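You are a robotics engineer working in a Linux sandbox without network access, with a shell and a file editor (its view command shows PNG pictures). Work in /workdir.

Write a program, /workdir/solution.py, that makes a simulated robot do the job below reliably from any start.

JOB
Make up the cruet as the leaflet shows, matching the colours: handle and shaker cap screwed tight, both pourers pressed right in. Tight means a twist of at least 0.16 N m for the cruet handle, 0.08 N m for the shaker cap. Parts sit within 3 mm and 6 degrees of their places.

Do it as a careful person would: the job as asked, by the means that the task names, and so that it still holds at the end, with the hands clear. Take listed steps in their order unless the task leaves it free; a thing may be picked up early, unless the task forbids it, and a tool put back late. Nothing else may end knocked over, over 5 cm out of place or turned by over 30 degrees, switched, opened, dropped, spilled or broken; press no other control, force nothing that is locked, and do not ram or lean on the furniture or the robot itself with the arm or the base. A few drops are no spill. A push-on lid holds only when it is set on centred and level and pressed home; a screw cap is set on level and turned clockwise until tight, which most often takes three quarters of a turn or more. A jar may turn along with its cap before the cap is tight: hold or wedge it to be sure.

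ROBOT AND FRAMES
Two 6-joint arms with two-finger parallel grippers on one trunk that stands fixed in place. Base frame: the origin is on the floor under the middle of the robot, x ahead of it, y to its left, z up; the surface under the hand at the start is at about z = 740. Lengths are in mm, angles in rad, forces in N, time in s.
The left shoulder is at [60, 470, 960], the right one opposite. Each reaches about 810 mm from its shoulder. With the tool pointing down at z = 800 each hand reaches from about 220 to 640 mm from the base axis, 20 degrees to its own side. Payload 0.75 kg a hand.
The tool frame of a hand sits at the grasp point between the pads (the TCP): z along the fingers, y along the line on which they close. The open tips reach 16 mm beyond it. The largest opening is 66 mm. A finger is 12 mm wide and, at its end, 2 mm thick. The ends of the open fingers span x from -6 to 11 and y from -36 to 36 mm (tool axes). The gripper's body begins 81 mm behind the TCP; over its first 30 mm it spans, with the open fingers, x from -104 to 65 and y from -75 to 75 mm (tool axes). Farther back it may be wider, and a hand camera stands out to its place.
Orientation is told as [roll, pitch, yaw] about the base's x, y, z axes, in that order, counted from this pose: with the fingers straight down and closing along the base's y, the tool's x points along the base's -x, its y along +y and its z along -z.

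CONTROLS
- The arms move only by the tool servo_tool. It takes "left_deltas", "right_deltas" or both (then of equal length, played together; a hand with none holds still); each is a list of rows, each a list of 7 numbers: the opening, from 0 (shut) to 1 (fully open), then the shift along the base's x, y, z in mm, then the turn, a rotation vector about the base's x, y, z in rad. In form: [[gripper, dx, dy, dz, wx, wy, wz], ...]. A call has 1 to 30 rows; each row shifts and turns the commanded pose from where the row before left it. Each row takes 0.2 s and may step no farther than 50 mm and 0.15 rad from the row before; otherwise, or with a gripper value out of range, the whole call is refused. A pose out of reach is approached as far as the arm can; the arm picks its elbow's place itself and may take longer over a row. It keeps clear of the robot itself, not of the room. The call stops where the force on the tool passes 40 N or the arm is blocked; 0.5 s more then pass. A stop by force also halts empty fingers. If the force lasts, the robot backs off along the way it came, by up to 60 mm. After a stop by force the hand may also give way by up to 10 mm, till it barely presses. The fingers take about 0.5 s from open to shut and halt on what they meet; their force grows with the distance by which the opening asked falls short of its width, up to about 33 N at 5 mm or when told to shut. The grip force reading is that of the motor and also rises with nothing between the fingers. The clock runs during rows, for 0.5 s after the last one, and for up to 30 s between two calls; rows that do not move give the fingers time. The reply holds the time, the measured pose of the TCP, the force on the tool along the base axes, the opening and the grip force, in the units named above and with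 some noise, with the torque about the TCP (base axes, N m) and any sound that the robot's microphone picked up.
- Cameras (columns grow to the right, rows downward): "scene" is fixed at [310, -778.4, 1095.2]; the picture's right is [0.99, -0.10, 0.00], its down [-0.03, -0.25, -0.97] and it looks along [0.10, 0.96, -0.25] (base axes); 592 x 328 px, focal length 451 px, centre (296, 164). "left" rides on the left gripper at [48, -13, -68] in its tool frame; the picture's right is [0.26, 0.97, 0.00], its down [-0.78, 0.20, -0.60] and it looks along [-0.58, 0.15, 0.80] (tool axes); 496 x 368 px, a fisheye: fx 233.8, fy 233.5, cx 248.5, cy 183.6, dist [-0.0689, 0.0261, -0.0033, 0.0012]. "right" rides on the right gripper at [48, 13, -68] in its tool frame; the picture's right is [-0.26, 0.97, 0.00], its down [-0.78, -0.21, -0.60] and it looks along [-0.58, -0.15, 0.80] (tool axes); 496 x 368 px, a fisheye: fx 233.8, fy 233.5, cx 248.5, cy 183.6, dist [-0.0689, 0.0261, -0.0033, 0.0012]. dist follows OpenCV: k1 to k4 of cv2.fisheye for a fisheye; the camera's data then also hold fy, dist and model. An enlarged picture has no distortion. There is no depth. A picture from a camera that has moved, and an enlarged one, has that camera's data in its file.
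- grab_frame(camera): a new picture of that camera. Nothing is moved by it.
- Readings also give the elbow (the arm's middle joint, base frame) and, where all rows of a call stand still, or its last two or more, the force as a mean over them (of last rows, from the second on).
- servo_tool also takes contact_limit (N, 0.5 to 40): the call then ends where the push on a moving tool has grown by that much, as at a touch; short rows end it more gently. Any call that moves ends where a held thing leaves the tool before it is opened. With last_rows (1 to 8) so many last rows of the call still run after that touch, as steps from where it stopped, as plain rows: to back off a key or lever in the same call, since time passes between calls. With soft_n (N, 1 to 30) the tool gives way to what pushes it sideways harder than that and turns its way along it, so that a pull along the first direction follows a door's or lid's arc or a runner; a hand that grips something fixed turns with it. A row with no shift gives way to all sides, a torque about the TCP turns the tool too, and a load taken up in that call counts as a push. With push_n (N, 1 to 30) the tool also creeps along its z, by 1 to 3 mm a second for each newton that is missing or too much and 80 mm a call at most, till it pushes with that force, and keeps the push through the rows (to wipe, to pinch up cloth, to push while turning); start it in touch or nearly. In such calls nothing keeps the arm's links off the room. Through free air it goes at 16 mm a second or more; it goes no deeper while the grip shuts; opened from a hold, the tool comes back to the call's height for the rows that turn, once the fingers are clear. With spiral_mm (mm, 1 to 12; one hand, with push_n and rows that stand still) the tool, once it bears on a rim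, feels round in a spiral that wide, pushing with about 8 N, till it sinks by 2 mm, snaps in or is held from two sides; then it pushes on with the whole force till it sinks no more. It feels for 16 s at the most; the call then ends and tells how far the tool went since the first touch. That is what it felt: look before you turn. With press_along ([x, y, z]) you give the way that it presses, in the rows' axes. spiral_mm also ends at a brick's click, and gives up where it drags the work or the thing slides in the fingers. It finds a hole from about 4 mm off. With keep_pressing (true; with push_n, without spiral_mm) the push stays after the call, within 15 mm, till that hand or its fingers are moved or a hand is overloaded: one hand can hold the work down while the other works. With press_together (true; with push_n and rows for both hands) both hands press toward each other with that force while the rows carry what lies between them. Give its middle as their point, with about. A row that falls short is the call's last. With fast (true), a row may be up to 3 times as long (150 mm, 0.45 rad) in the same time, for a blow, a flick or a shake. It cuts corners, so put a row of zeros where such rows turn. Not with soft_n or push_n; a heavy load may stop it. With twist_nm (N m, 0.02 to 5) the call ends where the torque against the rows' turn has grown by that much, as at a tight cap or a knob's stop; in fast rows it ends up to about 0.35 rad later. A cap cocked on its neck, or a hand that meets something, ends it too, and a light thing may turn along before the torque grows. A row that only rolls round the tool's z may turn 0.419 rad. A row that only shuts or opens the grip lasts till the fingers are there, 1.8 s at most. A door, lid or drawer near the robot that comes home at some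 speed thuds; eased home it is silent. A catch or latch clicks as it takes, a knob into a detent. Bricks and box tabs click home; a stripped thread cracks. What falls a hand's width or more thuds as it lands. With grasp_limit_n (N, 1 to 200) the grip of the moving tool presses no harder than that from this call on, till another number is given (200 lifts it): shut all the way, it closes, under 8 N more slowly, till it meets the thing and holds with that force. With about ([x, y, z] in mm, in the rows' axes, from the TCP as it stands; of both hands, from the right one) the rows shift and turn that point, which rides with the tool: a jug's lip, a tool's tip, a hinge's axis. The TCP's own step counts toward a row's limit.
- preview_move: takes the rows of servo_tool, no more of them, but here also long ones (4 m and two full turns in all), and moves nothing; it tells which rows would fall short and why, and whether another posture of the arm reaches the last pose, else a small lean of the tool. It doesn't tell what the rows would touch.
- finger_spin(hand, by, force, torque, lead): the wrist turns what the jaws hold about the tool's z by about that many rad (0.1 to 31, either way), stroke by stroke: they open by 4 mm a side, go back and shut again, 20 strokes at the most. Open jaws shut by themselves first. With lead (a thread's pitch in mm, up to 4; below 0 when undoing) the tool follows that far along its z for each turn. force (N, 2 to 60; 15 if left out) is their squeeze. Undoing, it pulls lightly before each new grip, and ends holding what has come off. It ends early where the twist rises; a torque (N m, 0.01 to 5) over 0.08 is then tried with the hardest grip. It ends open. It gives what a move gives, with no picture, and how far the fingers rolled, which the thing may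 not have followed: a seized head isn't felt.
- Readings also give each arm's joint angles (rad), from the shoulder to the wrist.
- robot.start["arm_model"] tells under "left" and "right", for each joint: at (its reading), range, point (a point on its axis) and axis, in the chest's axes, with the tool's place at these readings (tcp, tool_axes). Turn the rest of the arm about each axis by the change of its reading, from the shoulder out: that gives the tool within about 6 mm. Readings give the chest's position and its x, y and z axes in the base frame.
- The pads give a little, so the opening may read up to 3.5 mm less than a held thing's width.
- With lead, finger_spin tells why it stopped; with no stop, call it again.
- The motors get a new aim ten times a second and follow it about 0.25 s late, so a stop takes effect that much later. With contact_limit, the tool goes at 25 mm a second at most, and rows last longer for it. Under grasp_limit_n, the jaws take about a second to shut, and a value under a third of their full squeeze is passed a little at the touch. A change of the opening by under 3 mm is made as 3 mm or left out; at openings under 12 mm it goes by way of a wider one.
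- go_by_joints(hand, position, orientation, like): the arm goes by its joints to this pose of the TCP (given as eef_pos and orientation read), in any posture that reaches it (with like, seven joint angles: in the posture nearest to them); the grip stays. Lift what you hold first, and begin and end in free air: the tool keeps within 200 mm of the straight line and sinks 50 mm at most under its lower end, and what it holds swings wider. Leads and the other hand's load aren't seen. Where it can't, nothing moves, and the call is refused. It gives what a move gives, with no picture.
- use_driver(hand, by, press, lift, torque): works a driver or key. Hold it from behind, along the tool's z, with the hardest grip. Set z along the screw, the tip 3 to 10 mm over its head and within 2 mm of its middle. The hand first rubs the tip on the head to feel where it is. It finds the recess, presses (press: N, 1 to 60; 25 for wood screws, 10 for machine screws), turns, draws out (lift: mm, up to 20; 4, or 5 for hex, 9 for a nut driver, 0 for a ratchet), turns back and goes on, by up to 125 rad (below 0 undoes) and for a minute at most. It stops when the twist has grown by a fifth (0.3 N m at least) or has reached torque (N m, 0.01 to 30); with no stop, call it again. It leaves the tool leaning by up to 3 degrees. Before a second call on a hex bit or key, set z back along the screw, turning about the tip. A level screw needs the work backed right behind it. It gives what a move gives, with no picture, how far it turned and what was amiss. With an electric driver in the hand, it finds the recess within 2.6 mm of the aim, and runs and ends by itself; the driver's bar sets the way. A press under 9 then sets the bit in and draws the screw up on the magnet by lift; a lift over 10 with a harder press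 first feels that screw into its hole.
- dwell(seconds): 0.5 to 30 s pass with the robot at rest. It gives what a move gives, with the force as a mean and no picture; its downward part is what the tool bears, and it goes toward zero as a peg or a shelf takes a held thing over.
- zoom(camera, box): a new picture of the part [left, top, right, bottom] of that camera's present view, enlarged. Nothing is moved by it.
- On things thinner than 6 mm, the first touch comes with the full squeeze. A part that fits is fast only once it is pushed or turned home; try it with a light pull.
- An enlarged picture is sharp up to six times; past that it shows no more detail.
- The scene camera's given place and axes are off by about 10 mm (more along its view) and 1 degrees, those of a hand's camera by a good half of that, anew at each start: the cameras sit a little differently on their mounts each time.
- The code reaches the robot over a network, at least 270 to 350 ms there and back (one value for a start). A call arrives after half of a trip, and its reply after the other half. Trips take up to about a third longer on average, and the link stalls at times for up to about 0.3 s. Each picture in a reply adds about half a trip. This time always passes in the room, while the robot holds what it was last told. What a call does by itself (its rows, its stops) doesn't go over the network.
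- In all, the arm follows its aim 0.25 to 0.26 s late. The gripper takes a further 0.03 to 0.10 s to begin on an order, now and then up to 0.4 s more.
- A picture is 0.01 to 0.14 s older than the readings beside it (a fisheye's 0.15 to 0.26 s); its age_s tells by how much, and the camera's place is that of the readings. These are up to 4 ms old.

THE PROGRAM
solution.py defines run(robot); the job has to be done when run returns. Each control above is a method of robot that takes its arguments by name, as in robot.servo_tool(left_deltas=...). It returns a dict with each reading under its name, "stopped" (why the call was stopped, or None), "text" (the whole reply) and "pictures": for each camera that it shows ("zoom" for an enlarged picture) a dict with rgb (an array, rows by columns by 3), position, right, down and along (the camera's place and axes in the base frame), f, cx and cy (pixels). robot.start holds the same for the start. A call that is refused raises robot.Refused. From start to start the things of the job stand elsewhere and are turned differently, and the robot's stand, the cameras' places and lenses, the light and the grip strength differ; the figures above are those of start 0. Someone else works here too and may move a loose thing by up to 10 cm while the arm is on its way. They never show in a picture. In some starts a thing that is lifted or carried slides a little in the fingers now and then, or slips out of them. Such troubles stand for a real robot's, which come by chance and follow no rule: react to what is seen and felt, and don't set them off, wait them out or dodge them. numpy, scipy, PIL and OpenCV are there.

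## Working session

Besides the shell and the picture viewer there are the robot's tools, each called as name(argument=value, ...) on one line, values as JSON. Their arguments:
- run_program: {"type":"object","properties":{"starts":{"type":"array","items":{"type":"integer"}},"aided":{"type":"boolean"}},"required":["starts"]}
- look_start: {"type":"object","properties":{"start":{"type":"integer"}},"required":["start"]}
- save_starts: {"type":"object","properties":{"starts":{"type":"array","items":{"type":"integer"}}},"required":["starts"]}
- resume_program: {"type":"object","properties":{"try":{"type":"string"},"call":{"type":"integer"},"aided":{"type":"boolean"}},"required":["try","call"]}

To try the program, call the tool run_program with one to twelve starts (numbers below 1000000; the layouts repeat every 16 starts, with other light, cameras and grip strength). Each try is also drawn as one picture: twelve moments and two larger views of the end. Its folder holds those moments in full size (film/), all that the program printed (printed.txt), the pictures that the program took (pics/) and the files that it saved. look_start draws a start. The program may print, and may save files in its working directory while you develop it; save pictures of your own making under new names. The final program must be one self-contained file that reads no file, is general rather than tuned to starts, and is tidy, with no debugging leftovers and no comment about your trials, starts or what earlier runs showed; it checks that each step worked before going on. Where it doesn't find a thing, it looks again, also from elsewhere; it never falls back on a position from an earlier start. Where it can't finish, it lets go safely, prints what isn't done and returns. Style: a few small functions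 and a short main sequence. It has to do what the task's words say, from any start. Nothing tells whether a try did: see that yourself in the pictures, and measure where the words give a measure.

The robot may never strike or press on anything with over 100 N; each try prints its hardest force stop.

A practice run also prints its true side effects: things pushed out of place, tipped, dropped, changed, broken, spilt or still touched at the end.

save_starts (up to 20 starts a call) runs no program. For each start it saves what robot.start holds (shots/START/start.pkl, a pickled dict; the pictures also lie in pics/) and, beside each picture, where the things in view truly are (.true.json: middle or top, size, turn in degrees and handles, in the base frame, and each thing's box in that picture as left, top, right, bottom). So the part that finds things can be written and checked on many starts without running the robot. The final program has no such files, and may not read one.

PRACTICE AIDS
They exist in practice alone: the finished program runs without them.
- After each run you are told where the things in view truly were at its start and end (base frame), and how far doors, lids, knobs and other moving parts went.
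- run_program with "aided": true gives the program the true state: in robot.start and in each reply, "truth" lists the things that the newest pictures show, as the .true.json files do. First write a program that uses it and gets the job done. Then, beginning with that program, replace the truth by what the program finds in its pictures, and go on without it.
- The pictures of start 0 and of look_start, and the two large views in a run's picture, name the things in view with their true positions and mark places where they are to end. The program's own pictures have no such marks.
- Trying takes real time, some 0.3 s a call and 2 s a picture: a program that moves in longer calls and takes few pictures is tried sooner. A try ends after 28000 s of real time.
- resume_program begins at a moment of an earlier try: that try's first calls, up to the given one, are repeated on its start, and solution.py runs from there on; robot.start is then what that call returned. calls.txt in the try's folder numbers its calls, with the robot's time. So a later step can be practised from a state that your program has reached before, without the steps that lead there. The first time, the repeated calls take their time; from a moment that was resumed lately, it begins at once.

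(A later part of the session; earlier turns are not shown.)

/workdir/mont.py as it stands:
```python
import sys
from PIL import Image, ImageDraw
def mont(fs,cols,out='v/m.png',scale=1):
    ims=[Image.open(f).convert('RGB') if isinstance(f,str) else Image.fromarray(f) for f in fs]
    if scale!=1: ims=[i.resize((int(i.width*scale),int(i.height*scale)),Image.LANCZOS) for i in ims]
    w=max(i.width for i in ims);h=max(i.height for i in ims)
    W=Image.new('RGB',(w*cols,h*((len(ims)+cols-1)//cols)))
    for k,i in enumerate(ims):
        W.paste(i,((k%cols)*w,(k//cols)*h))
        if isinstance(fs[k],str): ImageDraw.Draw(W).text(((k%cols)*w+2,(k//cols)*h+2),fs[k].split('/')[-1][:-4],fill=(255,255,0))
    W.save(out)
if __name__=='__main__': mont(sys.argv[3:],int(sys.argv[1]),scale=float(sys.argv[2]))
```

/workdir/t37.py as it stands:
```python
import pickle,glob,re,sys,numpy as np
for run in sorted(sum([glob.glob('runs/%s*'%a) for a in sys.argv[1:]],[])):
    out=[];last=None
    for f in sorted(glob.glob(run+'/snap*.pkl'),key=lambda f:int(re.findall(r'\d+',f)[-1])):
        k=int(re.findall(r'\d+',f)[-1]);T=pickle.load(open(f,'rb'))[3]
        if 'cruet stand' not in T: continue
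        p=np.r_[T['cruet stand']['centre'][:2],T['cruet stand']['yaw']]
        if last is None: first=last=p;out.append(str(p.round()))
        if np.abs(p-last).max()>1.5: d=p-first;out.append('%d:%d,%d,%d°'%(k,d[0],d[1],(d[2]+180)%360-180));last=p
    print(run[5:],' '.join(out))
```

run_program(starts=[112,113,115,116,117,118,119,120,122,124,126,127], aided=true)

```text
start 112: the program ran to its end; ended at 797 s after 403 calls; force stops 13, the hardest at 40 N; side effects: cr handle is still touched; picture: runs/046_start112/film.png
truly, at the start (base frame, mm): cruet stand middle [460.0, 23.0, 756.0], turned -89.0 degrees; oil bottle middle [465.0, 197.0, 793.0], turned 21.0 degrees; vinegar bottle middle [369.0, -204.0, 793.0], turned -140.0 degrees; salt shaker middle [398.0, 200.0, 767.0], turned -84.0 degrees; pepper pot middle [473.0, -201.0, 769.0], turned -108.0 degrees; cruet handle middle [593.0, 25.0, 826.0], turned 90.0 degrees; green pourer middle [607.0, 204.0, 751.0], turned 176.0 degrees; red pourer middle [607.0, -108.0, 751.0], turned 88.0 degrees; shaker cap middle [340.0, 141.0, 747.0], turned 75.0 degrees; burner bar middle [583.0, -258.0, 775.0], turned -90.0 degrees; burner bar middle [583.0, -292.0, 775.0], turned -90.0 degrees; burner bar middle [583.0, -326.0, 775.0], turned -90.0 degrees; slotted block middle [583.0, -292.0, 751.0], turned -90.0 degrees; cruet parts block middle [593.0, 25.0, 751.0], turned -90.0 degrees; thumb nut middle [698.0, -275.0, 747.0], turned 90.0 degrees; thumb nut middle [698.0, -335.0, 747.0], turned 90.0 degrees
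truly, at the end (base frame, mm): cruet stand middle [377.0, 152.0, 910.0], turned -46.0 degrees; oil bottle middle [465.0, 197.0, 793.0], turned 21.0 degrees; vinegar bottle middle [369.0, -204.0, 793.0], turned -140.0 degrees; salt shaker middle [398.0, 200.0, 767.0], turned -84.0 degrees; pepper pot middle [473.0, -201.0, 769.0], turned -108.0 degrees; cruet handle middle [389.0, 156.0, 992.0], turned 95.0 degrees; green pourer middle [607.0, 204.0, 751.0], turned 176.0 degrees; red pourer middle [607.0, -108.0, 751.0], turned 88.0 degrees; shaker cap middle [340.0, 141.0, 747.0], turned 75.0 degrees; cruet parts block middle [591.0, 25.0, 751.0], turned -90.0 degrees; burner bar middle [583.0, -326.0, 775.0], turned -90.0 degrees; burner bar middle [583.0, -292.0, 775.0], turned -90.0 degrees; burner bar middle [583.0, -258.0, 775.0], turned -90.0 degrees
! 312 the handle isn't right home
! 363 the stand isn't where it was
! 366 the arm was stopped on its way
! 369 the arm was stopped on its way
! 372 the arm was stopped on its way
! 375 the arm was stopped on its way
! 378 the arm was stopped on its way
! 381 the arm was stopped on its way
! 384 the arm was stopped on its way
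! 387 the arm was stopped on its way
! 390 the arm was stopped on its way
! 393 the arm was stopped on its way
! 396 the arm was stopped on its way
! 399 the arm was stopped on its way
left: ['handle', 'pepper pot', 'oil bottle', 'vinegar bottle', 'green pourer', 'red pourer', 'salt shaker', 'shaker cap'] calls 403
real 1035 cpu 63

start 113: the program ran to its end; ended at 2316 s after 960 calls; force stops 0; side effects: none; picture: runs/046_start113/film.png
truly, at the start (base frame, mm): cruet stand middle [351.0, 85.0, 756.0], turned -97.0 degrees; oil bottle middle [481.0, 235.0, 793.0], turned 90.0 degrees; vinegar bottle middle [412.0, -128.0, 793.0], turned -18.0 degrees; salt shaker middle [402.0, 271.0, 767.0], turned -80.0 degrees; pepper pot middle [539.0, -120.0, 769.0], turned 74.0 degrees; cruet handle middle [543.0, 75.0, 826.0], turned 90.0 degrees; green pourer middle [565.0, 216.0, 751.0], turned -118.0 degrees; red pourer middle [485.0, 76.0, 751.0], turned 164.0 degrees; shaker cap middle [277.0, 248.0, 747.0], turned 85.0 degrees; burner bar middle [533.0, -208.0, 775.0], turned -90.0 degrees; cruet parts block middle [543.0, 75.0, 751.0], turned -90.0 degrees; burner bar middle [533.0, -242.0, 775.0], turned -90.0 degrees; slotted block middle [533.0, -242.0, 751.0], turned -90.0 degrees; burner bar middle [533.0, -276.0, 775.0], turned -90.0 degrees; thumb nut middle [648.0, -225.0, 747.0], turned 90.0 degrees; cruet leaflet middle [725.0, 83.0, 873.0], turned -86.0 degrees
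truly, at the end (base frame, mm): cruet stand middle [280.0, 127.0, 756.0], turned -102.0 degrees; oil bottle middle [291.0, 185.0, 807.0], turned 80.0 degrees; vinegar bottle middle [269.0, 72.0, 807.0], turned 73.0 degrees; salt shaker middle [402.0, 271.0, 767.0], turned -80.0 degrees; pepper pot middle [329.0, 118.0, 783.0], turned -167.0 degrees; cruet handle middle [280.0, 127.0, 839.0], turned -109.0 degrees; green pourer middle [292.0, 185.0, 876.0], turned 41.0 degrees; red pourer middle [269.0, 72.0, 876.0], turned -159.0 degrees; shaker cap middle [277.0, 248.0, 747.0], turned 85.0 degrees; burner bar middle [533.0, -276.0, 775.0], turned -90.0 degrees; burner bar middle [533.0, -242.0, 775.0], turned -90.0 degrees; burner frame middle [555.0, -450.0, 794.0], turned -90.0 degrees; burner bar middle [533.0, -208.0, 775.0], turned -90.0 degrees; slotted block middle [533.0, -242.0, 751.0], turned -90.0 degrees
! 570 no hand can bring the salt shaker to its place
! 600 no hand can bring the salt shaker to its place
! 630 no hand can bring the salt shaker to its place
! 660 no hand can bring the salt shaker to its place
! 690 no hand can bring the salt shaker to its place
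! 720 no hand can bring the salt shaker to its place
! 750 no hand can bring the salt shaker to its place
! 780 no hand can bring the salt shaker to its place
! 810 no hand can bring the salt shaker to its place
! 840 no hand can bring the salt shaker to its place
! 870 no hand can bring the salt shaker to its place
! 900 no hand can bring the salt shaker to its place
! 930 no hand can bring the salt shaker to its place
! 960 no hand can bring the salt shaker to its place
left: ['salt shaker', 'shaker cap'] calls 960
real 3012 cpu 566

start 115: the program ran to its end; ended at 1992 s after 1010 calls; force stops 0; side effects: none; picture: runs/046_start115/film.png
truly, at the start (base frame, mm): cruet stand middle [353.0, 10.0, 756.0], turned -84.0 degrees; oil bottle middle [408.0, 198.0, 793.0], turned 103.0 degrees; vinegar bottle middle [501.0, -148.0, 793.0], turned 77.0 degrees; salt shaker middle [329.0, 230.0, 767.0], turned 165.0 degrees; pepper pot middle [482.0, -66.0, 769.0], turned 33.0 degrees; cruet handle middle [522.0, 74.0, 826.0], turned 103.0 degrees; green pourer middle [525.0, 176.0, 751.0], turned 95.0 degrees; red pourer middle [554.0, -79.0, 751.0], turned 84.0 degrees; shaker cap middle [261.0, 159.0, 747.0], turned -176.0 degrees; burner bar middle [533.0, -258.0, 775.0], turned -90.0 degrees; cruet parts block middle [522.0, 74.0, 751.0], turned -77.0 degrees; burner bar middle [533.0, -292.0, 775.0], turned -90.0 degrees; slotted block middle [533.0, -292.0, 751.0], turned -90.0 degrees; burner bar middle [533.0, -326.0, 775.0], turned -90.0 degrees; cruet leaflet middle [720.0, 18.0, 873.0], turned -85.0 degrees
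truly, at the end (base frame, mm): cruet stand middle [350.0, 20.0, 756.0], turned -78.0 degrees; oil bottle middle [337.0, 77.0, 807.0], turned 78.0 degrees; vinegar bottle middle [362.0, -38.0, 807.0], turned 84.0 degrees; salt shaker middle [300.0, 9.0, 781.0], turned 148.0 degrees; pepper pot middle [398.0, 31.0, 783.0], turned -27.0 degrees; cruet handle middle [350.0, 20.0, 839.0], turned 54.0 degrees; green pourer middle [337.0, 77.0, 876.0], turned -68.0 degrees; red pourer middle [362.0, -38.0, 876.0], turned -100.0 degrees; shaker cap middle [300.0, 9.0, 808.0], turned -142.0 degrees; burner bar middle [533.0, -326.0, 775.0], turned -90.0 degrees; burner bar middle [533.0, -292.0, 775.0], turned -90.0 degrees; burner bar middle [533.0, -258.0, 775.0], turned -90.0 degrees; slotted block middle [533.0, -292.0, 751.0], turned -90.0 degrees; burner frame middle [555.0, -500.0, 794.0], turned -90.0 degrees
left: [] calls 1010
real 2616 cpu 236

start 116: the program ran to its end; ended at 2026 s after 1097 calls; force stops 0; side effects: none; picture: runs/046_start116/film.png
truly, at the start (base frame, mm): cruet stand middle [440.0, 23.0, 756.0], turned -87.0 degrees; oil bottle middle [488.0, 221.0, 793.0], turned -74.0 degrees; vinegar bottle middle [481.0, -196.0, 793.0], turned -173.0 degrees; salt shaker middle [314.0, 85.0, 767.0], turned -75.0 degrees; pepper pot middle [395.0, -189.0, 769.0], turned -67.0 degrees; cruet handle middle [542.0, 76.0, 753.0], turned -87.0 degrees; green pourer middle [613.0, 145.0, 751.0], turned -145.0 degrees; red pourer middle [622.0, -95.0, 751.0], turned -82.0 degrees; shaker cap middle [333.0, 186.0, 747.0], turned 107.0 degrees; burner bar middle [583.0, -258.0, 775.0], turned -90.0 degrees; burner bar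 middle [583.0, -292.0, 775.0], turned -90.0 degrees; burner bar middle [583.0, -326.0, 775.0], turned -90.0 degrees; slotted block middle [583.0, -292.0, 751.0], turned -90.0 degrees; cruet parts block middle [599.0, 1.0, 751.0], turned -91.0 degrees; thumb nut middle [698.0, -275.0, 747.0], turned 90.0 degrees; thumb nut middle [698.0, -335.0, 747.0], turned 90.0 degrees
truly, at the end (base frame, mm): cruet stand middle [429.0, 41.0, 756.0], turned -86.0 degrees; oil bottle middle [424.0, 99.0, 807.0], turned -87.0 degrees; vinegar bottle middle [433.0, -18.0, 807.0], turned 142.0 degrees; salt shaker middle [379.0, 37.0, 781.0], turned -94.0 degrees; pepper pot middle [479.0, 45.0, 783.0], turned -74.0 degrees; cruet handle middle [429.0, 41.0, 839.0], turned -176.0 degrees; green pourer middle [424.0, 99.0, 877.0], turned 45.0 degrees; red pourer middle [433.0, -18.0, 876.0], turned -91.0 degrees; shaker cap middle [379.0, 37.0, 808.0], turned -132.0 degrees; burner bar middle [583.0, -326.0, 775.0], turned -90.0 degrees; burner bar middle [583.0, -292.0, 775.0], turned -90.0 degrees; burner bar middle [583.0, -258.0, 775.0], turned -90.0 degrees; slotted block middle [583.0, -292.0, 751.0], turned -90.0 degrees
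left: [] calls 1097
real 2634 cpu 187

start 117: the program ran to its end; ended at 1786 s after 1012 calls; force stops 0; side effects: none; picture: runs/046_start117/film.png
truly, at the start (base frame, mm): cruet stand middle [398.0, 75.0, 756.0], turned -90.0 degrees; oil bottle middle [553.0, 236.0, 793.0], turned -75.0 degrees; vinegar bottle middle [259.0, -110.0, 793.0], turned 12.0 degrees; salt shaker middle [444.0, 262.0, 767.0], turned -128.0 degrees; pepper pot middle [398.0, -200.0, 769.0], turned -91.0 degrees; cruet handle middle [561.0, 85.0, 826.0], turned 87.0 degrees; green pourer middle [564.0, 144.0, 779.0], turned -93.0 degrees; red pourer middle [499.0, -102.0, 751.0], turned -110.0 degrees; shaker cap middle [339.0, 243.0, 747.0], turned 79.0 degrees; burner bar middle [533.0, -208.0, 775.0], turned -90.0 degrees; burner bar middle [533.0, -242.0, 775.0], turned -90.0 degrees; burner bar middle [533.0, -276.0, 775.0], turned -90.0 degrees; slotted block middle [533.0, -242.0, 751.0], turned -90.0 degrees; cruet parts block middle [561.0, 85.0, 751.0], turned -93.0 degrees; thumb nut middle [648.0, -225.0, 747.0], turned 90.0 degrees; thumb nut middle [648.0, -285.0, 747.0], turned 90.0 degrees
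truly, at the end (base frame, mm): cruet stand middle [394.0, 84.0, 756.0], turned -96.0 degrees; oil bottle middle [400.0, 141.0, 807.0], turned -77.0 degrees; vinegar bottle middle [387.0, 25.0, 807.0], turned -84.0 degrees; salt shaker middle [344.0, 89.0, 781.0], turned -176.0 degrees; pepper pot middle [443.0, 79.0, 783.0], turned -97.0 degrees; cruet handle middle [394.0, 84.0, 839.0], turned -4.0 degrees; green pourer middle [400.0, 142.0, 876.0], turned -150.0 degrees; red pourer middle [387.0, 25.0, 876.0], turned -75.0 degrees; shaker cap middle [344.0, 89.0, 808.0], turned 165.0 degrees; burner bar middle [533.0, -276.0, 775.0], turned -90.0 degrees; burner bar middle [533.0, -242.0, 775.0], turned -90.0 degrees; burner frame middle [555.0, -450.0, 794.0], turned -90.0 degrees; burner bar middle [533.0, -208.0, 775.0], turned -90.0 degrees; slotted block middle [533.0, -242.0, 751.0], turned -90.0 degrees
left: [] calls 1012
real 2379 cpu 159

start 118: the program ran to its end; ended at 2047 s after 1137 calls; force stops 0; side effects: none; picture: runs/046_start118/film.png
truly, at the start (base frame, mm): cruet stand middle [448.0, 75.0, 756.0], turned -90.0 degrees; oil bottle middle [490.0, 249.0, 793.0], turned -106.0 degrees; vinegar bottle middle [497.0, -157.0, 793.0], turned -104.0 degrees; salt shaker middle [396.0, 248.0, 767.0], turned 116.0 degrees; pepper pot middle [294.0, -75.0, 769.0], turned -142.0 degrees; cruet handle middle [593.0, 75.0, 826.0], turned 90.0 degrees; green pourer middle [615.0, 206.0, 751.0], turned -133.0 degrees; red pourer middle [559.0, 0.0, 751.0], turned 21.0 degrees; shaker cap middle [285.0, 97.0, 747.0], turned 95.0 degrees; burner bar middle [583.0, -208.0, 775.0], turned -90.0 degrees; burner bar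 middle [583.0, -242.0, 775.0], turned -90.0 degrees; burner bar middle [583.0, -276.0, 775.0], turned -90.0 degrees; slotted block middle [583.0, -242.0, 751.0], turned -90.0 degrees; cruet parts block middle [593.0, 75.0, 751.0], turned -90.0 degrees; thumb nut middle [698.0, -225.0, 747.0], turned 90.0 degrees
truly, at the end (base frame, mm): cruet stand middle [444.0, 78.0, 756.0], turned -92.0 degrees; oil bottle middle [445.0, 136.0, 807.0], turned -114.0 degrees; vinegar bottle middle [442.0, 20.0, 807.0], turned -157.0 degrees; salt shaker middle [394.0, 79.0, 781.0], turned 67.0 degrees; pepper pot middle [495.0, 77.0, 783.0], turned -121.0 degrees; cruet handle middle [444.0, 78.0, 839.0], turned 15.0 degrees; green pourer middle [445.0, 136.0, 876.0], turned 49.0 degrees; red pourer middle [442.0, 20.0, 876.0], turned -103.0 degrees; shaker cap middle [394.0, 79.0, 808.0], turned 4.0 degrees; burner bar middle [583.0, -276.0, 775.0], turned -90.0 degrees; burner bar middle [583.0, -242.0, 775.0], turned -90.0 degrees; burner frame middle [605.0, -450.0, 794.0], turned -90.0 degrees
! 172 the handle doesn't go down
left: [] calls 1137
real 2712 cpu 205

start 119: the program ran to its end; ended at 1945 s after 1024 calls; force stops 0; side effects: none; picture: runs/046_start119/film.png
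truly, at the start (base frame, mm): cruet stand middle [384.0, 32.0, 756.0], turned -89.0 degrees; oil bottle middle [411.0, 209.0, 793.0], turned 51.0 degrees; vinegar bottle middle [463.0, -123.0, 793.0], turned -129.0 degrees; salt shaker middle [334.0, 227.0, 767.0], turned 91.0 degrees; pepper pot middle [299.0, -170.0, 769.0], turned 139.0 degrees; cruet handle middle [544.0, 75.0, 826.0], turned 92.0 degrees; green pourer middle [502.0, 131.0, 751.0], turned 149.0 degrees; red pourer middle [560.0, -154.0, 751.0], turned 82.0 degrees; shaker cap middle [263.0, 190.0, 747.0], turned 92.0 degrees; burner bar middle [533.0, -258.0, 775.0], turned -90.0 degrees; burner bar middle [533.0, -292.0, 775.0], turned -90.0 degrees; burner bar middle [533.0, -326.0, 775.0], turned -90.0 degrees; slotted block middle [533.0, -292.0, 751.0], turned -90.0 degrees; cruet parts block middle [544.0, 75.0, 751.0], turned -88.0 degrees; thumb nut middle [648.0, -275.0, 747.0], turned 90.0 degrees; thumb nut middle [648.0, -335.0, 747.0], turned 90.0 degrees
truly, at the end (base frame, mm): cruet stand middle [374.0, 38.0, 756.0], turned -88.0 degrees; oil bottle middle [372.0, 96.0, 807.0], turned 34.0 degrees; vinegar bottle middle [377.0, -20.0, 807.0], turned -115.0 degrees; salt shaker middle [323.0, 36.0, 781.0], turned 43.0 degrees; pepper pot middle [424.0, 39.0, 783.0], turned 88.0 degrees; cruet handle middle [374.0, 38.0, 839.0], turned 33.0 degrees; green pourer middle [372.0, 96.0, 876.0], turned 11.0 degrees; red pourer middle [377.0, -20.0, 876.0], turned -103.0 degrees; shaker cap middle [323.0, 36.0, 808.0], turned 108.0 degrees; burner bar middle [533.0, -326.0, 775.0], turned -90.0 degrees; burner bar middle [533.0, -292.0, 775.0], turned -90.0 degrees; burner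 bar middle [533.0, -258.0, 775.0], turned -90.0 degrees; slotted block middle [533.0, -292.0, 751.0], turned -90.0 degrees; burner frame middle [555.0, -500.0, 794.0], turned -90.0 degrees
! 670 the shaker cap isn't where it was
left: [] calls 1024
real 2529 cpu 180

start 120: the program ran to its end; ended at 1880 s after 1111 calls; force stops 0; side effects: none; picture: runs/046_start120/film.png
truly, at the start (base frame, mm): cruet stand middle [457.0, 21.0, 756.0], turned -89.0 degrees; oil bottle middle [572.0, 222.0, 793.0], turned 94.0 degrees; vinegar bottle middle [511.0, -160.0, 793.0], turned 31.0 degrees; salt shaker middle [325.0, 50.0, 767.0], turned -113.0 degrees; pepper pot middle [316.0, -73.0, 769.0], turned -155.0 degrees; cruet handle middle [595.0, 27.0, 826.0], turned 91.0 degrees; green pourer middle [593.0, 87.0, 779.0], turned -89.0 degrees; red pourer middle [596.0, -33.0, 779.0], turned -89.0 degrees; shaker cap middle [343.0, 164.0, 747.0], turned 170.0 degrees; cruet parts block middle [595.0, 27.0, 751.0], turned -89.0 degrees; burner bar middle [583.0, -258.0, 775.0], turned -90.0 degrees; burner bar middle [583.0, -292.0, 775.0], turned -90.0 degrees; burner bar middle [583.0, -326.0, 775.0], turned -90.0 degrees; slotted block middle [583.0, -292.0, 751.0], turned -90.0 degrees; cruet leaflet middle [791.0, 22.0, 873.0], turned -90.0 degrees
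truly, at the end (base frame, mm): cruet stand middle [434.0, 3.0, 756.0], turned -85.0 degrees; oil bottle middle [430.0, 60.0, 807.0], turned 61.0 degrees; vinegar bottle middle [439.0, -56.0, 807.0], turned 46.0 degrees; salt shaker middle [384.0, -2.0, 781.0], turned 17.0 degrees; pepper pot middle [485.0, 7.0, 783.0], turned -160.0 degrees; cruet handle middle [434.0, 3.0, 839.0], turned 43.0 degrees; green pourer middle [430.0, 60.0, 876.0], turned -149.0 degrees; red pourer middle [438.0, -56.0, 876.0], turned -22.0 degrees; shaker cap middle [384.0, -2.0, 808.0], turned -3.0 degrees; burner bar middle [583.0, -326.0, 775.0], turned -90.0 degrees; burner bar middle [583.0, -292.0, 775.0], turned -90.0 degrees; burner bar middle [583.0, -258.0, 775.0], turned -90.0 degrees; slotted block middle [583.0, -292.0, 751.0], turned -90.0 degrees
! 713 the salt shaker isn't where it was
left: [] calls 1111
real 2414 cpu 149

start 122: the program ran to its end; ended at 1842 s after 1044 calls; force stops 0; side effects: none; picture: runs/046_start122/film.png
truly, at the start (base frame, mm): cruet stand middle [448.0, 25.0, 756.0], turned -90.0 degrees; oil bottle middle [318.0, 91.0, 793.0], turned -147.0 degrees; vinegar bottle middle [485.0, -128.0, 793.0], turned 38.0 degrees; salt shaker middle [456.0, 214.0, 767.0], turned 79.0 degrees; pepper pot middle [394.0, -151.0, 769.0], turned -10.0 degrees; cruet handle middle [597.0, 119.0, 826.0], turned 100.0 degrees; green pourer middle [586.0, 178.0, 779.0], turned -80.0 degrees; red pourer middle [585.0, -133.0, 751.0], turned 5.0 degrees; shaker cap middle [358.0, 221.0, 747.0], turned 57.0 degrees; burner bar middle [583.0, -258.0, 775.0], turned -90.0 degrees; burner bar middle [583.0, -292.0, 775.0], turned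 -90.0 degrees; cruet parts block middle [597.0, 119.0, 751.0], turned -80.0 degrees; slotted block middle [583.0, -292.0, 751.0], turned -90.0 degrees; burner bar middle [583.0, -326.0, 775.0], turned -90.0 degrees
truly, at the end (base frame, mm): cruet stand middle [438.0, 36.0, 756.0], turned -83.0 degrees; oil bottle middle [430.0, 93.0, 807.0], turned -140.0 degrees; vinegar bottle middle [444.0, -22.0, 807.0], turned 13.0 degrees; salt shaker middle [388.0, 29.0, 781.0], turned 62.0 degrees; pepper pot middle [488.0, 41.0, 783.0], turned -43.0 degrees; cruet handle middle [438.0, 36.0, 839.0], turned 67.0 degrees; green pourer middle [430.0, 93.0, 876.0], turned -141.0 degrees; red pourer middle [444.0, -23.0, 876.0], turned -101.0 degrees; shaker cap middle [388.0, 29.0, 808.0], turned 168.0 degrees; burner bar middle [583.0, -326.0, 775.0], turned -90.0 degrees; burner bar middle [583.0, -292.0, 775.0], turned -90.0 degrees; burner bar middle [583.0, -258.0, 775.0], turned -90.0 degrees; slotted block middle [583.0, -292.0, 751.0], turned -90.0 degrees
left: [] calls 1044
real 2421 cpu 171

start 124: the program ran to its end; ended at 2500 s after 1180 calls; force stops 0; side effects: none; picture: runs/046_start124/film.png
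truly, at the start (base frame, mm): cruet stand middle [367.0, 5.0, 756.0], turned 1.0 degrees; oil bottle middle [567.0, 143.0, 793.0], turned -3.0 degrees; vinegar bottle middle [416.0, -243.0, 793.0], turned 3.0 degrees; salt shaker middle [470.0, 128.0, 767.0], turned -89.0 degrees; pepper pot middle [332.0, -169.0, 769.0], turned 45.0 degrees; cruet handle middle [580.0, -60.0, 826.0], turned 77.0 degrees; green pourer middle [546.0, 70.0, 751.0], turned 68.0 degrees; red pourer middle [401.0, -129.0, 751.0], turned -144.0 degrees; shaker cap middle [261.0, 173.0, 747.0], turned 105.0 degrees; burner bar middle [533.0, -308.0, 775.0], turned -90.0 degrees; burner bar middle [533.0, -342.0, 775.0], turned -90.0 degrees; burner bar middle [533.0, -376.0, 775.0], turned -90.0 degrees; slotted block middle [533.0, -342.0, 751.0], turned -90.0 degrees; cruet parts block middle [580.0, -60.0, 751.0], turned -103.0 degrees; thumb nut middle [648.0, -325.0, 747.0], turned 90.0 degrees; thumb nut middle [648.0, -385.0, 747.0], turned 90.0 degrees
truly, at the end (base frame, mm): cruet stand middle [365.0, -7.0, 756.0], turned 4.0 degrees; oil bottle middle [307.0, -10.0, 807.0], turned 22.0 degrees; vinegar bottle middle [422.0, -2.0, 807.0], turned 117.0 degrees; salt shaker middle [368.0, -56.0, 781.0], turned 40.0 degrees; pepper pot middle [363.0, 44.0, 783.0], turned 86.0 degrees; cruet handle middle [365.0, -7.0, 839.0], turned 129.0 degrees; green pourer middle [307.0, -10.0, 876.0], turned 48.0 degrees; shaker cap middle [368.0, -56.0, 808.0], turned 105.0 degrees; burner bar middle [533.0, -376.0, 775.0], turned -90.0 degrees; burner bar middle [533.0, -342.0, 775.0], turned -90.0 degrees; burner bar middle [533.0, -308.0, 775.0], turned -90.0 degrees; slotted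 block middle [533.0, -342.0, 751.0], turned -90.0 degrees; burner frame middle [555.0, -550.0, 794.0], turned -90.0 degrees
left: [] calls 1180
real 3407 cpu 432

start 126: the program ran to its end; ended at 1888 s after 1027 calls; force stops 0; side effects: none; picture: runs/046_start126/film.png
truly, at the start (base frame, mm): cruet stand middle [386.0, 113.0, 756.0], turned -93.0 degrees; oil bottle middle [579.0, 308.0, 793.0], turned -3.0 degrees; vinegar bottle middle [351.0, -137.0, 793.0], turned 83.0 degrees; salt shaker middle [409.0, 318.0, 767.0], turned 36.0 degrees; pepper pot middle [327.0, -28.0, 769.0], turned -145.0 degrees; cruet handle middle [603.0, 83.0, 752.0], turned 176.0 degrees; green pourer middle [535.0, 187.0, 779.0], turned -83.0 degrees; red pourer middle [557.0, -37.0, 751.0], turned -90.0 degrees; shaker cap middle [278.0, 264.0, 747.0], turned 75.0 degrees; burner bar middle [533.0, -158.0, 775.0], turned -90.0 degrees; burner bar middle [533.0, -192.0, 775.0], turned -90.0 degrees; cruet parts block middle [543.0, 128.0, 751.0], turned -83.0 degrees; burner bar middle [533.0, -226.0, 775.0], turned -90.0 degrees; slotted block middle [533.0, -192.0, 751.0], turned -90.0 degrees
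truly, at the end (base frame, mm): cruet stand middle [383.0, 123.0, 756.0], turned -89.0 degrees; oil bottle middle [383.0, 180.0, 807.0], turned -13.0 degrees; vinegar bottle middle [385.0, 65.0, 807.0], turned -28.0 degrees; salt shaker middle [334.0, 121.0, 781.0], turned 29.0 degrees; pepper pot middle [433.0, 122.0, 783.0], turned -154.0 degrees; cruet handle middle [383.0, 123.0, 839.0], turned 14.0 degrees; green pourer middle [383.0, 180.0, 876.0], turned -16.0 degrees; red pourer middle [385.0, 64.0, 876.0], turned -89.0 degrees; shaker cap middle [334.0, 121.0, 808.0], turned -176.0 degrees; cruet parts block middle [484.0, 224.0, 751.0], turned -67.0 degrees; burner frame middle [555.0, -400.0, 794.0], turned -90.0 degrees; burner bar middle [533.0, -226.0, 775.0], turned -90.0 degrees; burner bar middle [533.0, -192.0, 775.0], turned -90.0 degrees; burner bar middle [533.0, -574.0, 775.0], turned -90.0 degrees; burner bar middle [533.0, -158.0, 775.0], turned -90.0 degrees; slotted block middle [533.0, -192.0, 751.0], turned -90.0 degrees
! 396 the green pourer isn't where it was
left: [] calls 1027
real 2562 cpu 173

start 127: the program ran to its end; ended at 1900 s after 1045 calls; force stops 0; side effects: none; picture: runs/046_start127/film.png
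truly, at the start (base frame, mm): cruet stand middle [442.0, 29.0, 756.0], turned -83.0 degrees; oil bottle middle [589.0, 192.0, 793.0], turned -89.0 degrees; vinegar bottle middle [524.0, -178.0, 793.0], turned 1.0 degrees; salt shaker middle [405.0, 178.0, 767.0], turned 177.0 degrees; pepper pot middle [406.0, -181.0, 769.0], turned -30.0 degrees; cruet handle middle [593.0, 22.0, 826.0], turned 96.0 degrees; green pourer middle [509.0, 185.0, 751.0], turned -84.0 degrees; red pourer middle [610.0, -74.0, 751.0], turned -105.0 degrees; shaker cap middle [291.0, 89.0, 747.0], turned 103.0 degrees; cruet parts block middle [593.0, 22.0, 751.0], turned -84.0 degrees; burner bar middle [583.0, -258.0, 775.0], turned -90.0 degrees
truly, at the end (base frame, mm): cruet stand middle [427.0, 44.0, 756.0], turned -80.0 degrees; oil bottle middle [417.0, 102.0, 807.0], turned -128.0 degrees; vinegar bottle middle [437.0, -14.0, 807.0], turned -17.0 degrees; salt shaker middle [377.0, 35.0, 781.0], turned -56.0 degrees; pepper pot middle [477.0, 53.0, 783.0], turned -56.0 degrees; cruet handle middle [427.0, 44.0, 839.0], turned 55.0 degrees; green pourer middle [417.0, 102.0, 876.0], turned 56.0 degrees; red pourer middle [437.0, -14.0, 876.0], turned -159.0 degrees; shaker cap middle [377.0, 35.0, 808.0], turned 12.0 degrees; burner bar middle [583.0, -326.0, 775.0], turned -90.0 degrees; burner bar middle [583.0, -292.0, 775.0], turned -90.0 degrees; burner bar middle [583.0, -258.0, 775.0], turned -90.0 degrees
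left: [] calls 1045
real 2503 cpu 168
```

```bash
cd /workdir; python3 t37.py 046_start112 046_start113; grep -v "route" runs/046_start112/log.txt | sed -n '/MARK mounted handle/,$p' | grep -v "^  # \(stock\|at\)\|^  still\|^find\|^  gap" | cut -c1-170 | sed -n '30,100p'
```

```text
046_start112 [460.  23. -89.] 96:2,5,3° 114:2,8,4° 132:0,10,5° 188:0,14,6° 223:-2,16,6° 312:-3,18,10° 358:-5,19,9° 363:-3,22,30°
046_start113 [351.  85. -97.] 53:-67,40,-3° 98:-58,37,-7° 118:-62,40,-9° 139:-64,41,-8° 159:-67,42,-6° 180:-69,43,-6° 546:-71,42,-5°
  stroke left -20.0 100 130
  look 206 stand 0.71 handle 0.70
  look 208 stand 0.67 handle 0.57 handle*3 0.60 handle*8 0.62
  twisted 10 -130.0 [-11.    9.4  11.7] [-0.15 -0.21  0.12]
  stroke left -20.0 100 130
  look 223 stand 0.69 handle 0.71
  look 225 stand 0.68 handle 0.70
  twisted 10 -130.0 [-12.8  10.3   9.3] [-0.07 -0.11  0.13]
  stroke left -20.0 100 130
  look 241 stand 0.68 handle 0.68
  look 243 stand 0.69 handle 0.62 handle*3 0.61 handle*8 0.55
  twisted 10 -130.0 [-12.9  10.8  10.6] [-0.07 -0.07  0.11]
  stroke left -20.0 100 130
  look 258 stand 0.67 handle 0.72
  look 260 stand 0.67 handle 0.66
  twisted 10 -130.0 [-11.4   9.5  13.8] [ 0.06 -0.21  0.16]
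  stroke left -20.0 100 130
  look 276 stand 0.67 handle 0.67
  look 278 stand 0.68 handle 0.66
  STOP 287 stopped in row 20 (left hand): the torque grew by the amount asked; the commanded pose is now the measured one
  twisted 14 -107.0 [ 8.1 -7.6  6.3] [ 0.35  0.21 -0.35]
  stroke left -20.0 100 130
  look 294 stand 0.64 stand*3 0.65 handle 0.69
  look 296 stand 0.66 handle 0.61 handle*3 0.69
  STOP 305 stopped in row 3 (left hand): the torque grew by the amount asked; the commanded pose is now the measured one
  twisted 14 -2.0 [-7.8 12.6 -4.3] [ 0.03 -0.12 -0.19]
  wound [ 6.9 -8.  13.3] [0.33 0.1  0.49]
  look 312 stand 0.63 stand*3 0.64 handle 0.52 handle*3 0.58 handle*8 0.69
  # done handle err [12.5  0.1  2.9] tilt 7.5 0 true 457 41 839 yaw 62
  off seat handle 23.0 3.1 7.3
Trouble: the handle isn't right home
MARK trouble call 312 t 605.1
MARK stock call 344 t 678.4
 fetch handle 3.04
 pick handle left 31 tilt 15.0
  look 347 stand 0.59 stand*3 0.59 handle 0.31 handle*3 0.71
  look 349 stand 0.69 handle 0.74
  off centre 0.0
  look 358 handle 0.69
  in hand [-0.1  1.3  2.5]
  # lifted handle err [-2.7 -0.4 38.8] tilt 1.5 0 true 456 42 877 yaw 61
  spin 1.0
  look 363 stand 0.11/0.07 stand*3 0.12/0.15 stand*8 0.11/0.22
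Trouble: the stand isn't where it was
MARK trouble call 363 t 717.9
  STOP 366 stopped in row 7 (left hand): the force on the tool passed its limit at 40 N (the readings are from after the stop); the commanded pose is now the measured one
Trouble: the arm was stopped on its way
MARK trouble call 366 t 724.6
  STOP 369 stopped in row 5 (left hand): the force on the tool passed its limit at 40 N (the readings are from after the stop); the commanded pose is now the measured one
Trouble: the arm was stopped on its way
MARK trouble call 369 t 729.2
  STOP 372 stopped in row 5 (left hand): the force on the tool passed its limit at 40 N (the readings are from after the stop); the commanded pose is now the measured one
Trouble: the arm was stopped on its way
MARK trouble call 372 t 733.8
  STOP 375 stopped in row 5 (left hand): the force on the tool passed its limit at 40 N (the readings are from after the stop); the commanded pose is now the measured one
Trouble: the arm was stopped on its way
MARK trouble call 375 t 738.5
  STOP 378 stopped in row 6 (left hand): the force on the tool passed its limit at 40 N (the readings are from after the stop); the commanded pose is now the measured one
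Trouble: the arm was stopped on its way
MARK trouble call 378 t 743.4
  STOP 381 stopped in row 7 (left hand): the force on the tool passed its limit at 40 N (the readings are from after the stop); the commanded pose is now the measured one
Trouble: the arm was stopped on its way
MARK trouble call 381 t 748.3
  STOP 384 stopped in row 9 (left hand): the force on the tool passed its limit at 40 N (the readings are from after the stop); the commanded pose is now the measured one
Trouble: the arm was stopped on its way
MARK trouble call 384 t 753.3
  STOP 387 stopped in row 8 (left hand): the force on the tool passed its limit at 40 N (the readings are from after the stop); the commanded pose is now the measured one
Trouble: the arm was stopped on its way
MARK trouble call 387 t 758.6
  STOP 390 stopped in row 11 (left hand): the force on the tool passed its limit at 40 N (the readings are from after the stop); the commanded pose is now the measured on
Trouble: the arm was stopped on its way
```

View /workdir/runs/046_start112/film.png

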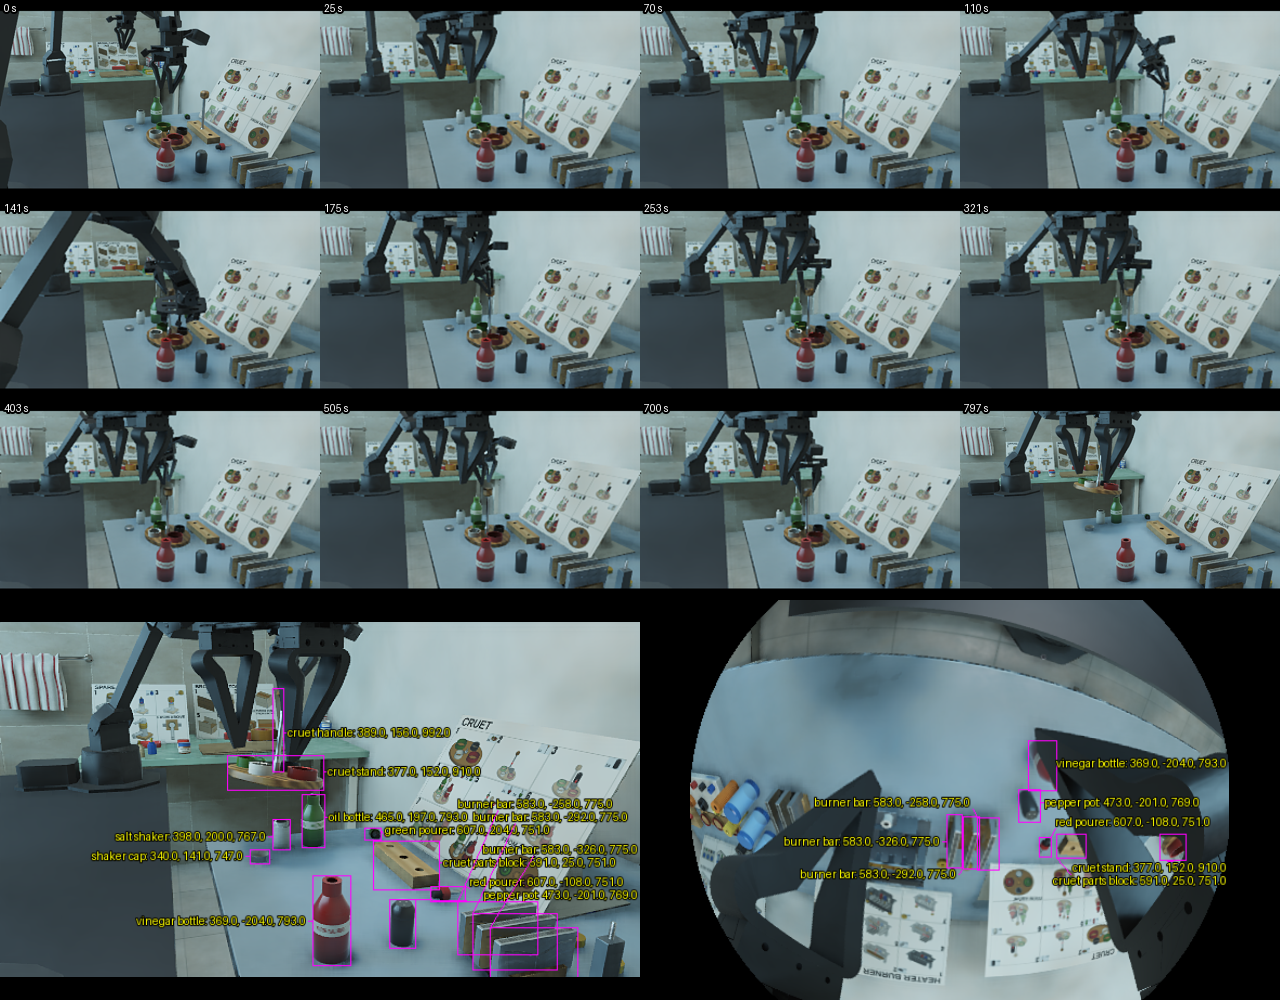

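```bash
cd /workdir; grep -v "route" runs/046_start118/log.txt | sed -n '/pick handle/,/MARK mounted handle/p' | grep -v "^  # \(stock\)\|^  still\|^find" | cut -c1-150 | head -90; grep -h "# released" runs/04[56]*/log.txt | grep "handle\|shaker \|pou\|n p" | awk '{for(i=1;i<=NF;i++) if($i=="tilt") print $3,$(i+2)}' | sort | uniq -c
```

```text
 pick handle left 31 tilt -30.0
  look 36 handle 0.79
  look 38 handle 0.64 handle*3 0.61 handle*8 0.56
  # at handle err [ 0.2 -0.6 -0.1] tilt 0.2 0 true 593 75 826 yaw 90
  gap 30.6 33.0 [-12.2   8.8   0. ]
  off centre 1.1
  look 47 handle 0.65
  in hand [-0.9  0.2  1.7]
  # lifted handle err [ 0.6 -1.5  1.1] tilt 0.5 1 true 592 76 859 yaw 90
  spin 1.0
  look 52 stand 0.50/0.73 stand*3 0.50/0.74 stand*8 0.50/0.73 handle 0.64/0.47 handle*3 0.65/0.52 handle*8 0.66/0.56
  look 56 stand 0.49/0.71 stand*3 0.50/0.71 stand*8 0.50/0.70 handle 0.61/0.45 handle*3 0.63/0.51 handle*8 0.61/0.48
  # over handle err [ 1.2 -3.2  3.3] tilt 0.5 1 true 448 77 862 yaw 130
  look 67 stand 0.49/0.73 stand*3 0.48/0.73 stand*8 0.49/0.73 handle 0.56/0.53 handle*3 0.58/0.54 handle*8 0.57/0.59
  down [ 1.2 15.2  1.4] [ 3.3 -4.7 11.3]
  # down handle err [ 0.1 -2.7  1.6] tilt 1.4 2 true 451 78 853 yaw 129
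  look 72 stand 0.47/0.71 stand*3 0.45/0.72 stand*8 0.44/0.71 handle 0.74/0.46 handle*3 0.75/0.47 handle*8 0.74/0.45
  look 76 stand 0.50/0.70 stand*3 0.50/0.69 stand*8 0.49/0.70 handle 0.70/0.42 handle*3 0.69/0.46 handle*8 0.68/0.46
  # over handle err [-0.  -3.6  1.8] tilt 0.3 2 true 447 78 866 yaw 130
  look 93 stand 0.49/0.74 stand*3 0.48/0.74 stand*8 0.48/0.74 handle 0.71/0.50 handle*3 0.72/0.58 handle*8 0.71/0.52
  down [ 2.5 14.8  0.2] [ 2.9 -3.2 16.7]
  # down handle err [ 0.  -2.5  1.3] tilt 0.4 2 true 450 77 853 yaw 129
  look 98 stand 0.51/0.71 stand*3 0.50/0.72 stand*8 0.50/0.71 handle 0.61/0.55 handle*3 0.59/0.53 handle*8 0.60/0.53
  look 102 stand 0.52/0.67 stand*3 0.52/0.68 stand*8 0.51/0.67 handle 0.55/0.52 handle*3 0.55/0.57 handle*8 0.55/0.52
  # over handle err [ 0.4 -3.2  1.3] tilt 0.5 2 true 447 83 863 yaw 129
  look 111 stand 0.49/0.69 stand*3 0.47/0.69 stand*8 0.48/0.68 handle 0.52/0.45 handle*3 0.52/0.43 handle*8 0.56/0.46
  down [ 1.8 14.9  1.8] [ 2.7 -3.3 12. ]
  # down handle err [ 0.3 -1.9  1.3] tilt 1.6 2 true 451 79 853 yaw 128
  look 117 stand 0.49/0.74 stand*3 0.50/0.71 stand*8 0.50/0.72 handle 0.79/0.53 handle*3 0.79/0.53 handle*8 0.75/0.45
  look 121 stand 0.50/0.74 stand*3 0.49/0.75 stand*8 0.50/0.75 handle 0.73/0.60 handle*3 0.71/0.56 handle*8 0.73/0.51
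  # over handle err [-2.2 -0.8  1.5] tilt 1.4 2 true 452 77 865 yaw 128
  look 129 stand 0.47/0.72 stand*3 0.47/0.74 stand*8 0.47/0.72 handle 0.72/0.54 handle*3 0.70/0.51 handle*8 0.79/0.50
  down [ 1.5 15.   0.4] [ 1.1 -0.5  7.3]
  # down handle err [-2.3 -1.7  1.5] tilt 0.3 1 true 451 75 853 yaw 127
  look 136 stand 0.49/0.71 stand*3 0.49/0.70 stand*8 0.49/0.70 handle 0.55/0.53 handle*3 0.58/0.55 handle*8 0.59/0.50
  look 140 stand 0.51/0.78 stand*3 0.51/0.79 stand*8 0.51/0.78 handle 0.51/0.54 handle*3 0.51/0.63 handle*8 0.53/0.55
  # over handle err [-0.3 -2.5  1.4] tilt 0.1 1 true 449 77 863 yaw 128
  look 149 stand 0.50/0.74 stand*3 0.50/0.73 stand*8 0.50/0.75 handle 0.50/0.59 handle*3 0.51/0.58 handle*8 0.51/0.55
  down [ 4.7 15.2  0.6] [ 0.9  0.  12.2]
  # down handle err [ 0.3 -1.3  1.7] tilt 0.4 1 true 452 79 853 yaw 128
  look 156 stand 0.48/0.69 stand*3 0.47/0.69 stand*8 0.47/0.70 handle 0.74/0.60 handle*3 0.75/0.60 handle*8 0.74/0.49
  look 160 stand 0.49/0.69 stand*3 0.48/0.70 stand*8 0.49/0.68 handle 0.72/0.55 handle*3 0.72/0.59 handle*8 0.72/0.55
  # over handle err [-1.7 -0.8  0.9] tilt 1.1 2 true 451 75 866 yaw 128
  look 170 stand 0.47/0.72 stand*3 0.47/0.71 stand*8 0.47/0.72 handle 0.80/0.56 handle*3 0.76/0.49 handle*8 0.75/0.56
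  down [ 5.1 14.7  1.3] [-3.8  7.4 11.3]
  # down handle err [0.1 0.3 1.2] tilt 1.6 1 true 451 74 853 yaw 127
Trouble: the handle doesn't go down
MARK trouble call 172 t 310.3
MARK stock call 193 t 365.5
  spin 1.0
  look 199 stand 0.53/0.75 stand*3 0.55/0.74 stand*8 0.53/0.75 handle 0.75/0.53 handle*3 0.73/0.56 handle*8 0.43/0.51
  look 203 stand 0.55/0.68 stand*3 0.54/0.68 stand*8 0.55/0.69 handle 0.71/0.42 handle*3 0.72/0.46 handle*8 0.72/0.48
  # over handle err [-0.8 -2.2  1.5] tilt 0.8 1 true 448 76 865 yaw 16
  look 219 stand 0.57/0.67 stand*3 0.56/0.68 stand*8 0.56/0.69 handle 0.70/0.49 handle*3 0.70/0.40 handle*8 0.69/0.47
  down [2.5 4.4 0.7] [-2.3  3.6  9.7]
  # down handle err [-0.4 -1.9  0.8] tilt 0.5 0 true 449 74 843 yaw 16
MARK down handle call 219 t 413.4
  look 224 stand 0.55/0.77 stand*3 0.56/0.78 handle 0.65/0.58 handle*3 0.67/0.59 handle*8 0.67/0.57
  # released handle err [-0.2 -1.1  0.7] tilt 0.2 0 true 449 74 843 yaw 16
MARK mounted handle call 224 t 420.5
      2 green 0
      5 green 1
      8 green 2
      7 green 3
      1 green 4
     23 handle 0
      1 handle 6
      6 red 1
     10 red 2
      6 red 3
      1 red 4
     21 shaker 0
```

```bash
cd /workdir; grep -v "route" runs/046_start113/log.txt | sed -n '/pick handle/,/MARK mounted handle/p' | cut -c1-150 | head -30; python3 mont.py 2 0.6 runs/046_start112/look312_0.jpg runs/046_start113/look053_0.jpg runs/046_start113/look053_1.jpg $(ls runs/046_start113/film/* | tail -3 | head -1)
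```

```text
 pick handle left 31 tilt -20.0
  look 36 handle 0.85
  look 38 handle 0.85
  # at handle err [ 1.2  1.  -0.2] tilt 0.2 0 true 543 75 826 yaw 90
  gap 30.4 33.0 [-7.8  5.5 -0.8]
  off centre -1.1
  look 47 handle 0.52 handle*3 0.68
  in hand [-0.2  0.   0.2]
  # lifted handle err [-2.7  5.1  0. ] tilt 4.8 1 true 541 76 859 yaw 90
  spin 1.0
  look 53 stand 0.08/0.06 stand*3 0.67/0.08 stand*8 0.69/0.09 handle 0.77/0.60 handle*3 0.77/0.60 handle*8 0.78/0.59
  look 57 stand 0.08/0.06 stand*3 0.09/0.12 stand*8 0.41/0.74 handle 0.78/0.69
  # over handle err [1.6 0.6 0.7] tilt 0.5 1 true 331 98 865 yaw -8
  look 70 stand 0.69/0.78 handle 0.72/0.33 handle*3 0.79/0.40 handle*8 0.60/0.48
  down [0.6 4.6 7.5] [ 3.9 -2.1 16.5]
  # down handle err [ 0.6  1.  -0.6] tilt 7.7 8 true 290 116 844 yaw -14
MARK down handle call 70 t 158.9
  look 75 stand 0.68/0.65 stand*3 0.68/0.65 handle 0.48/0.12 handle*3 0.63/0.25 handle*8 0.69/0.75
  # released handle err [-0.2  0.   0.5] tilt 4.7 6 true 287 117 844 yaw -21
MARK mounted handle call 75 t 165.3
```

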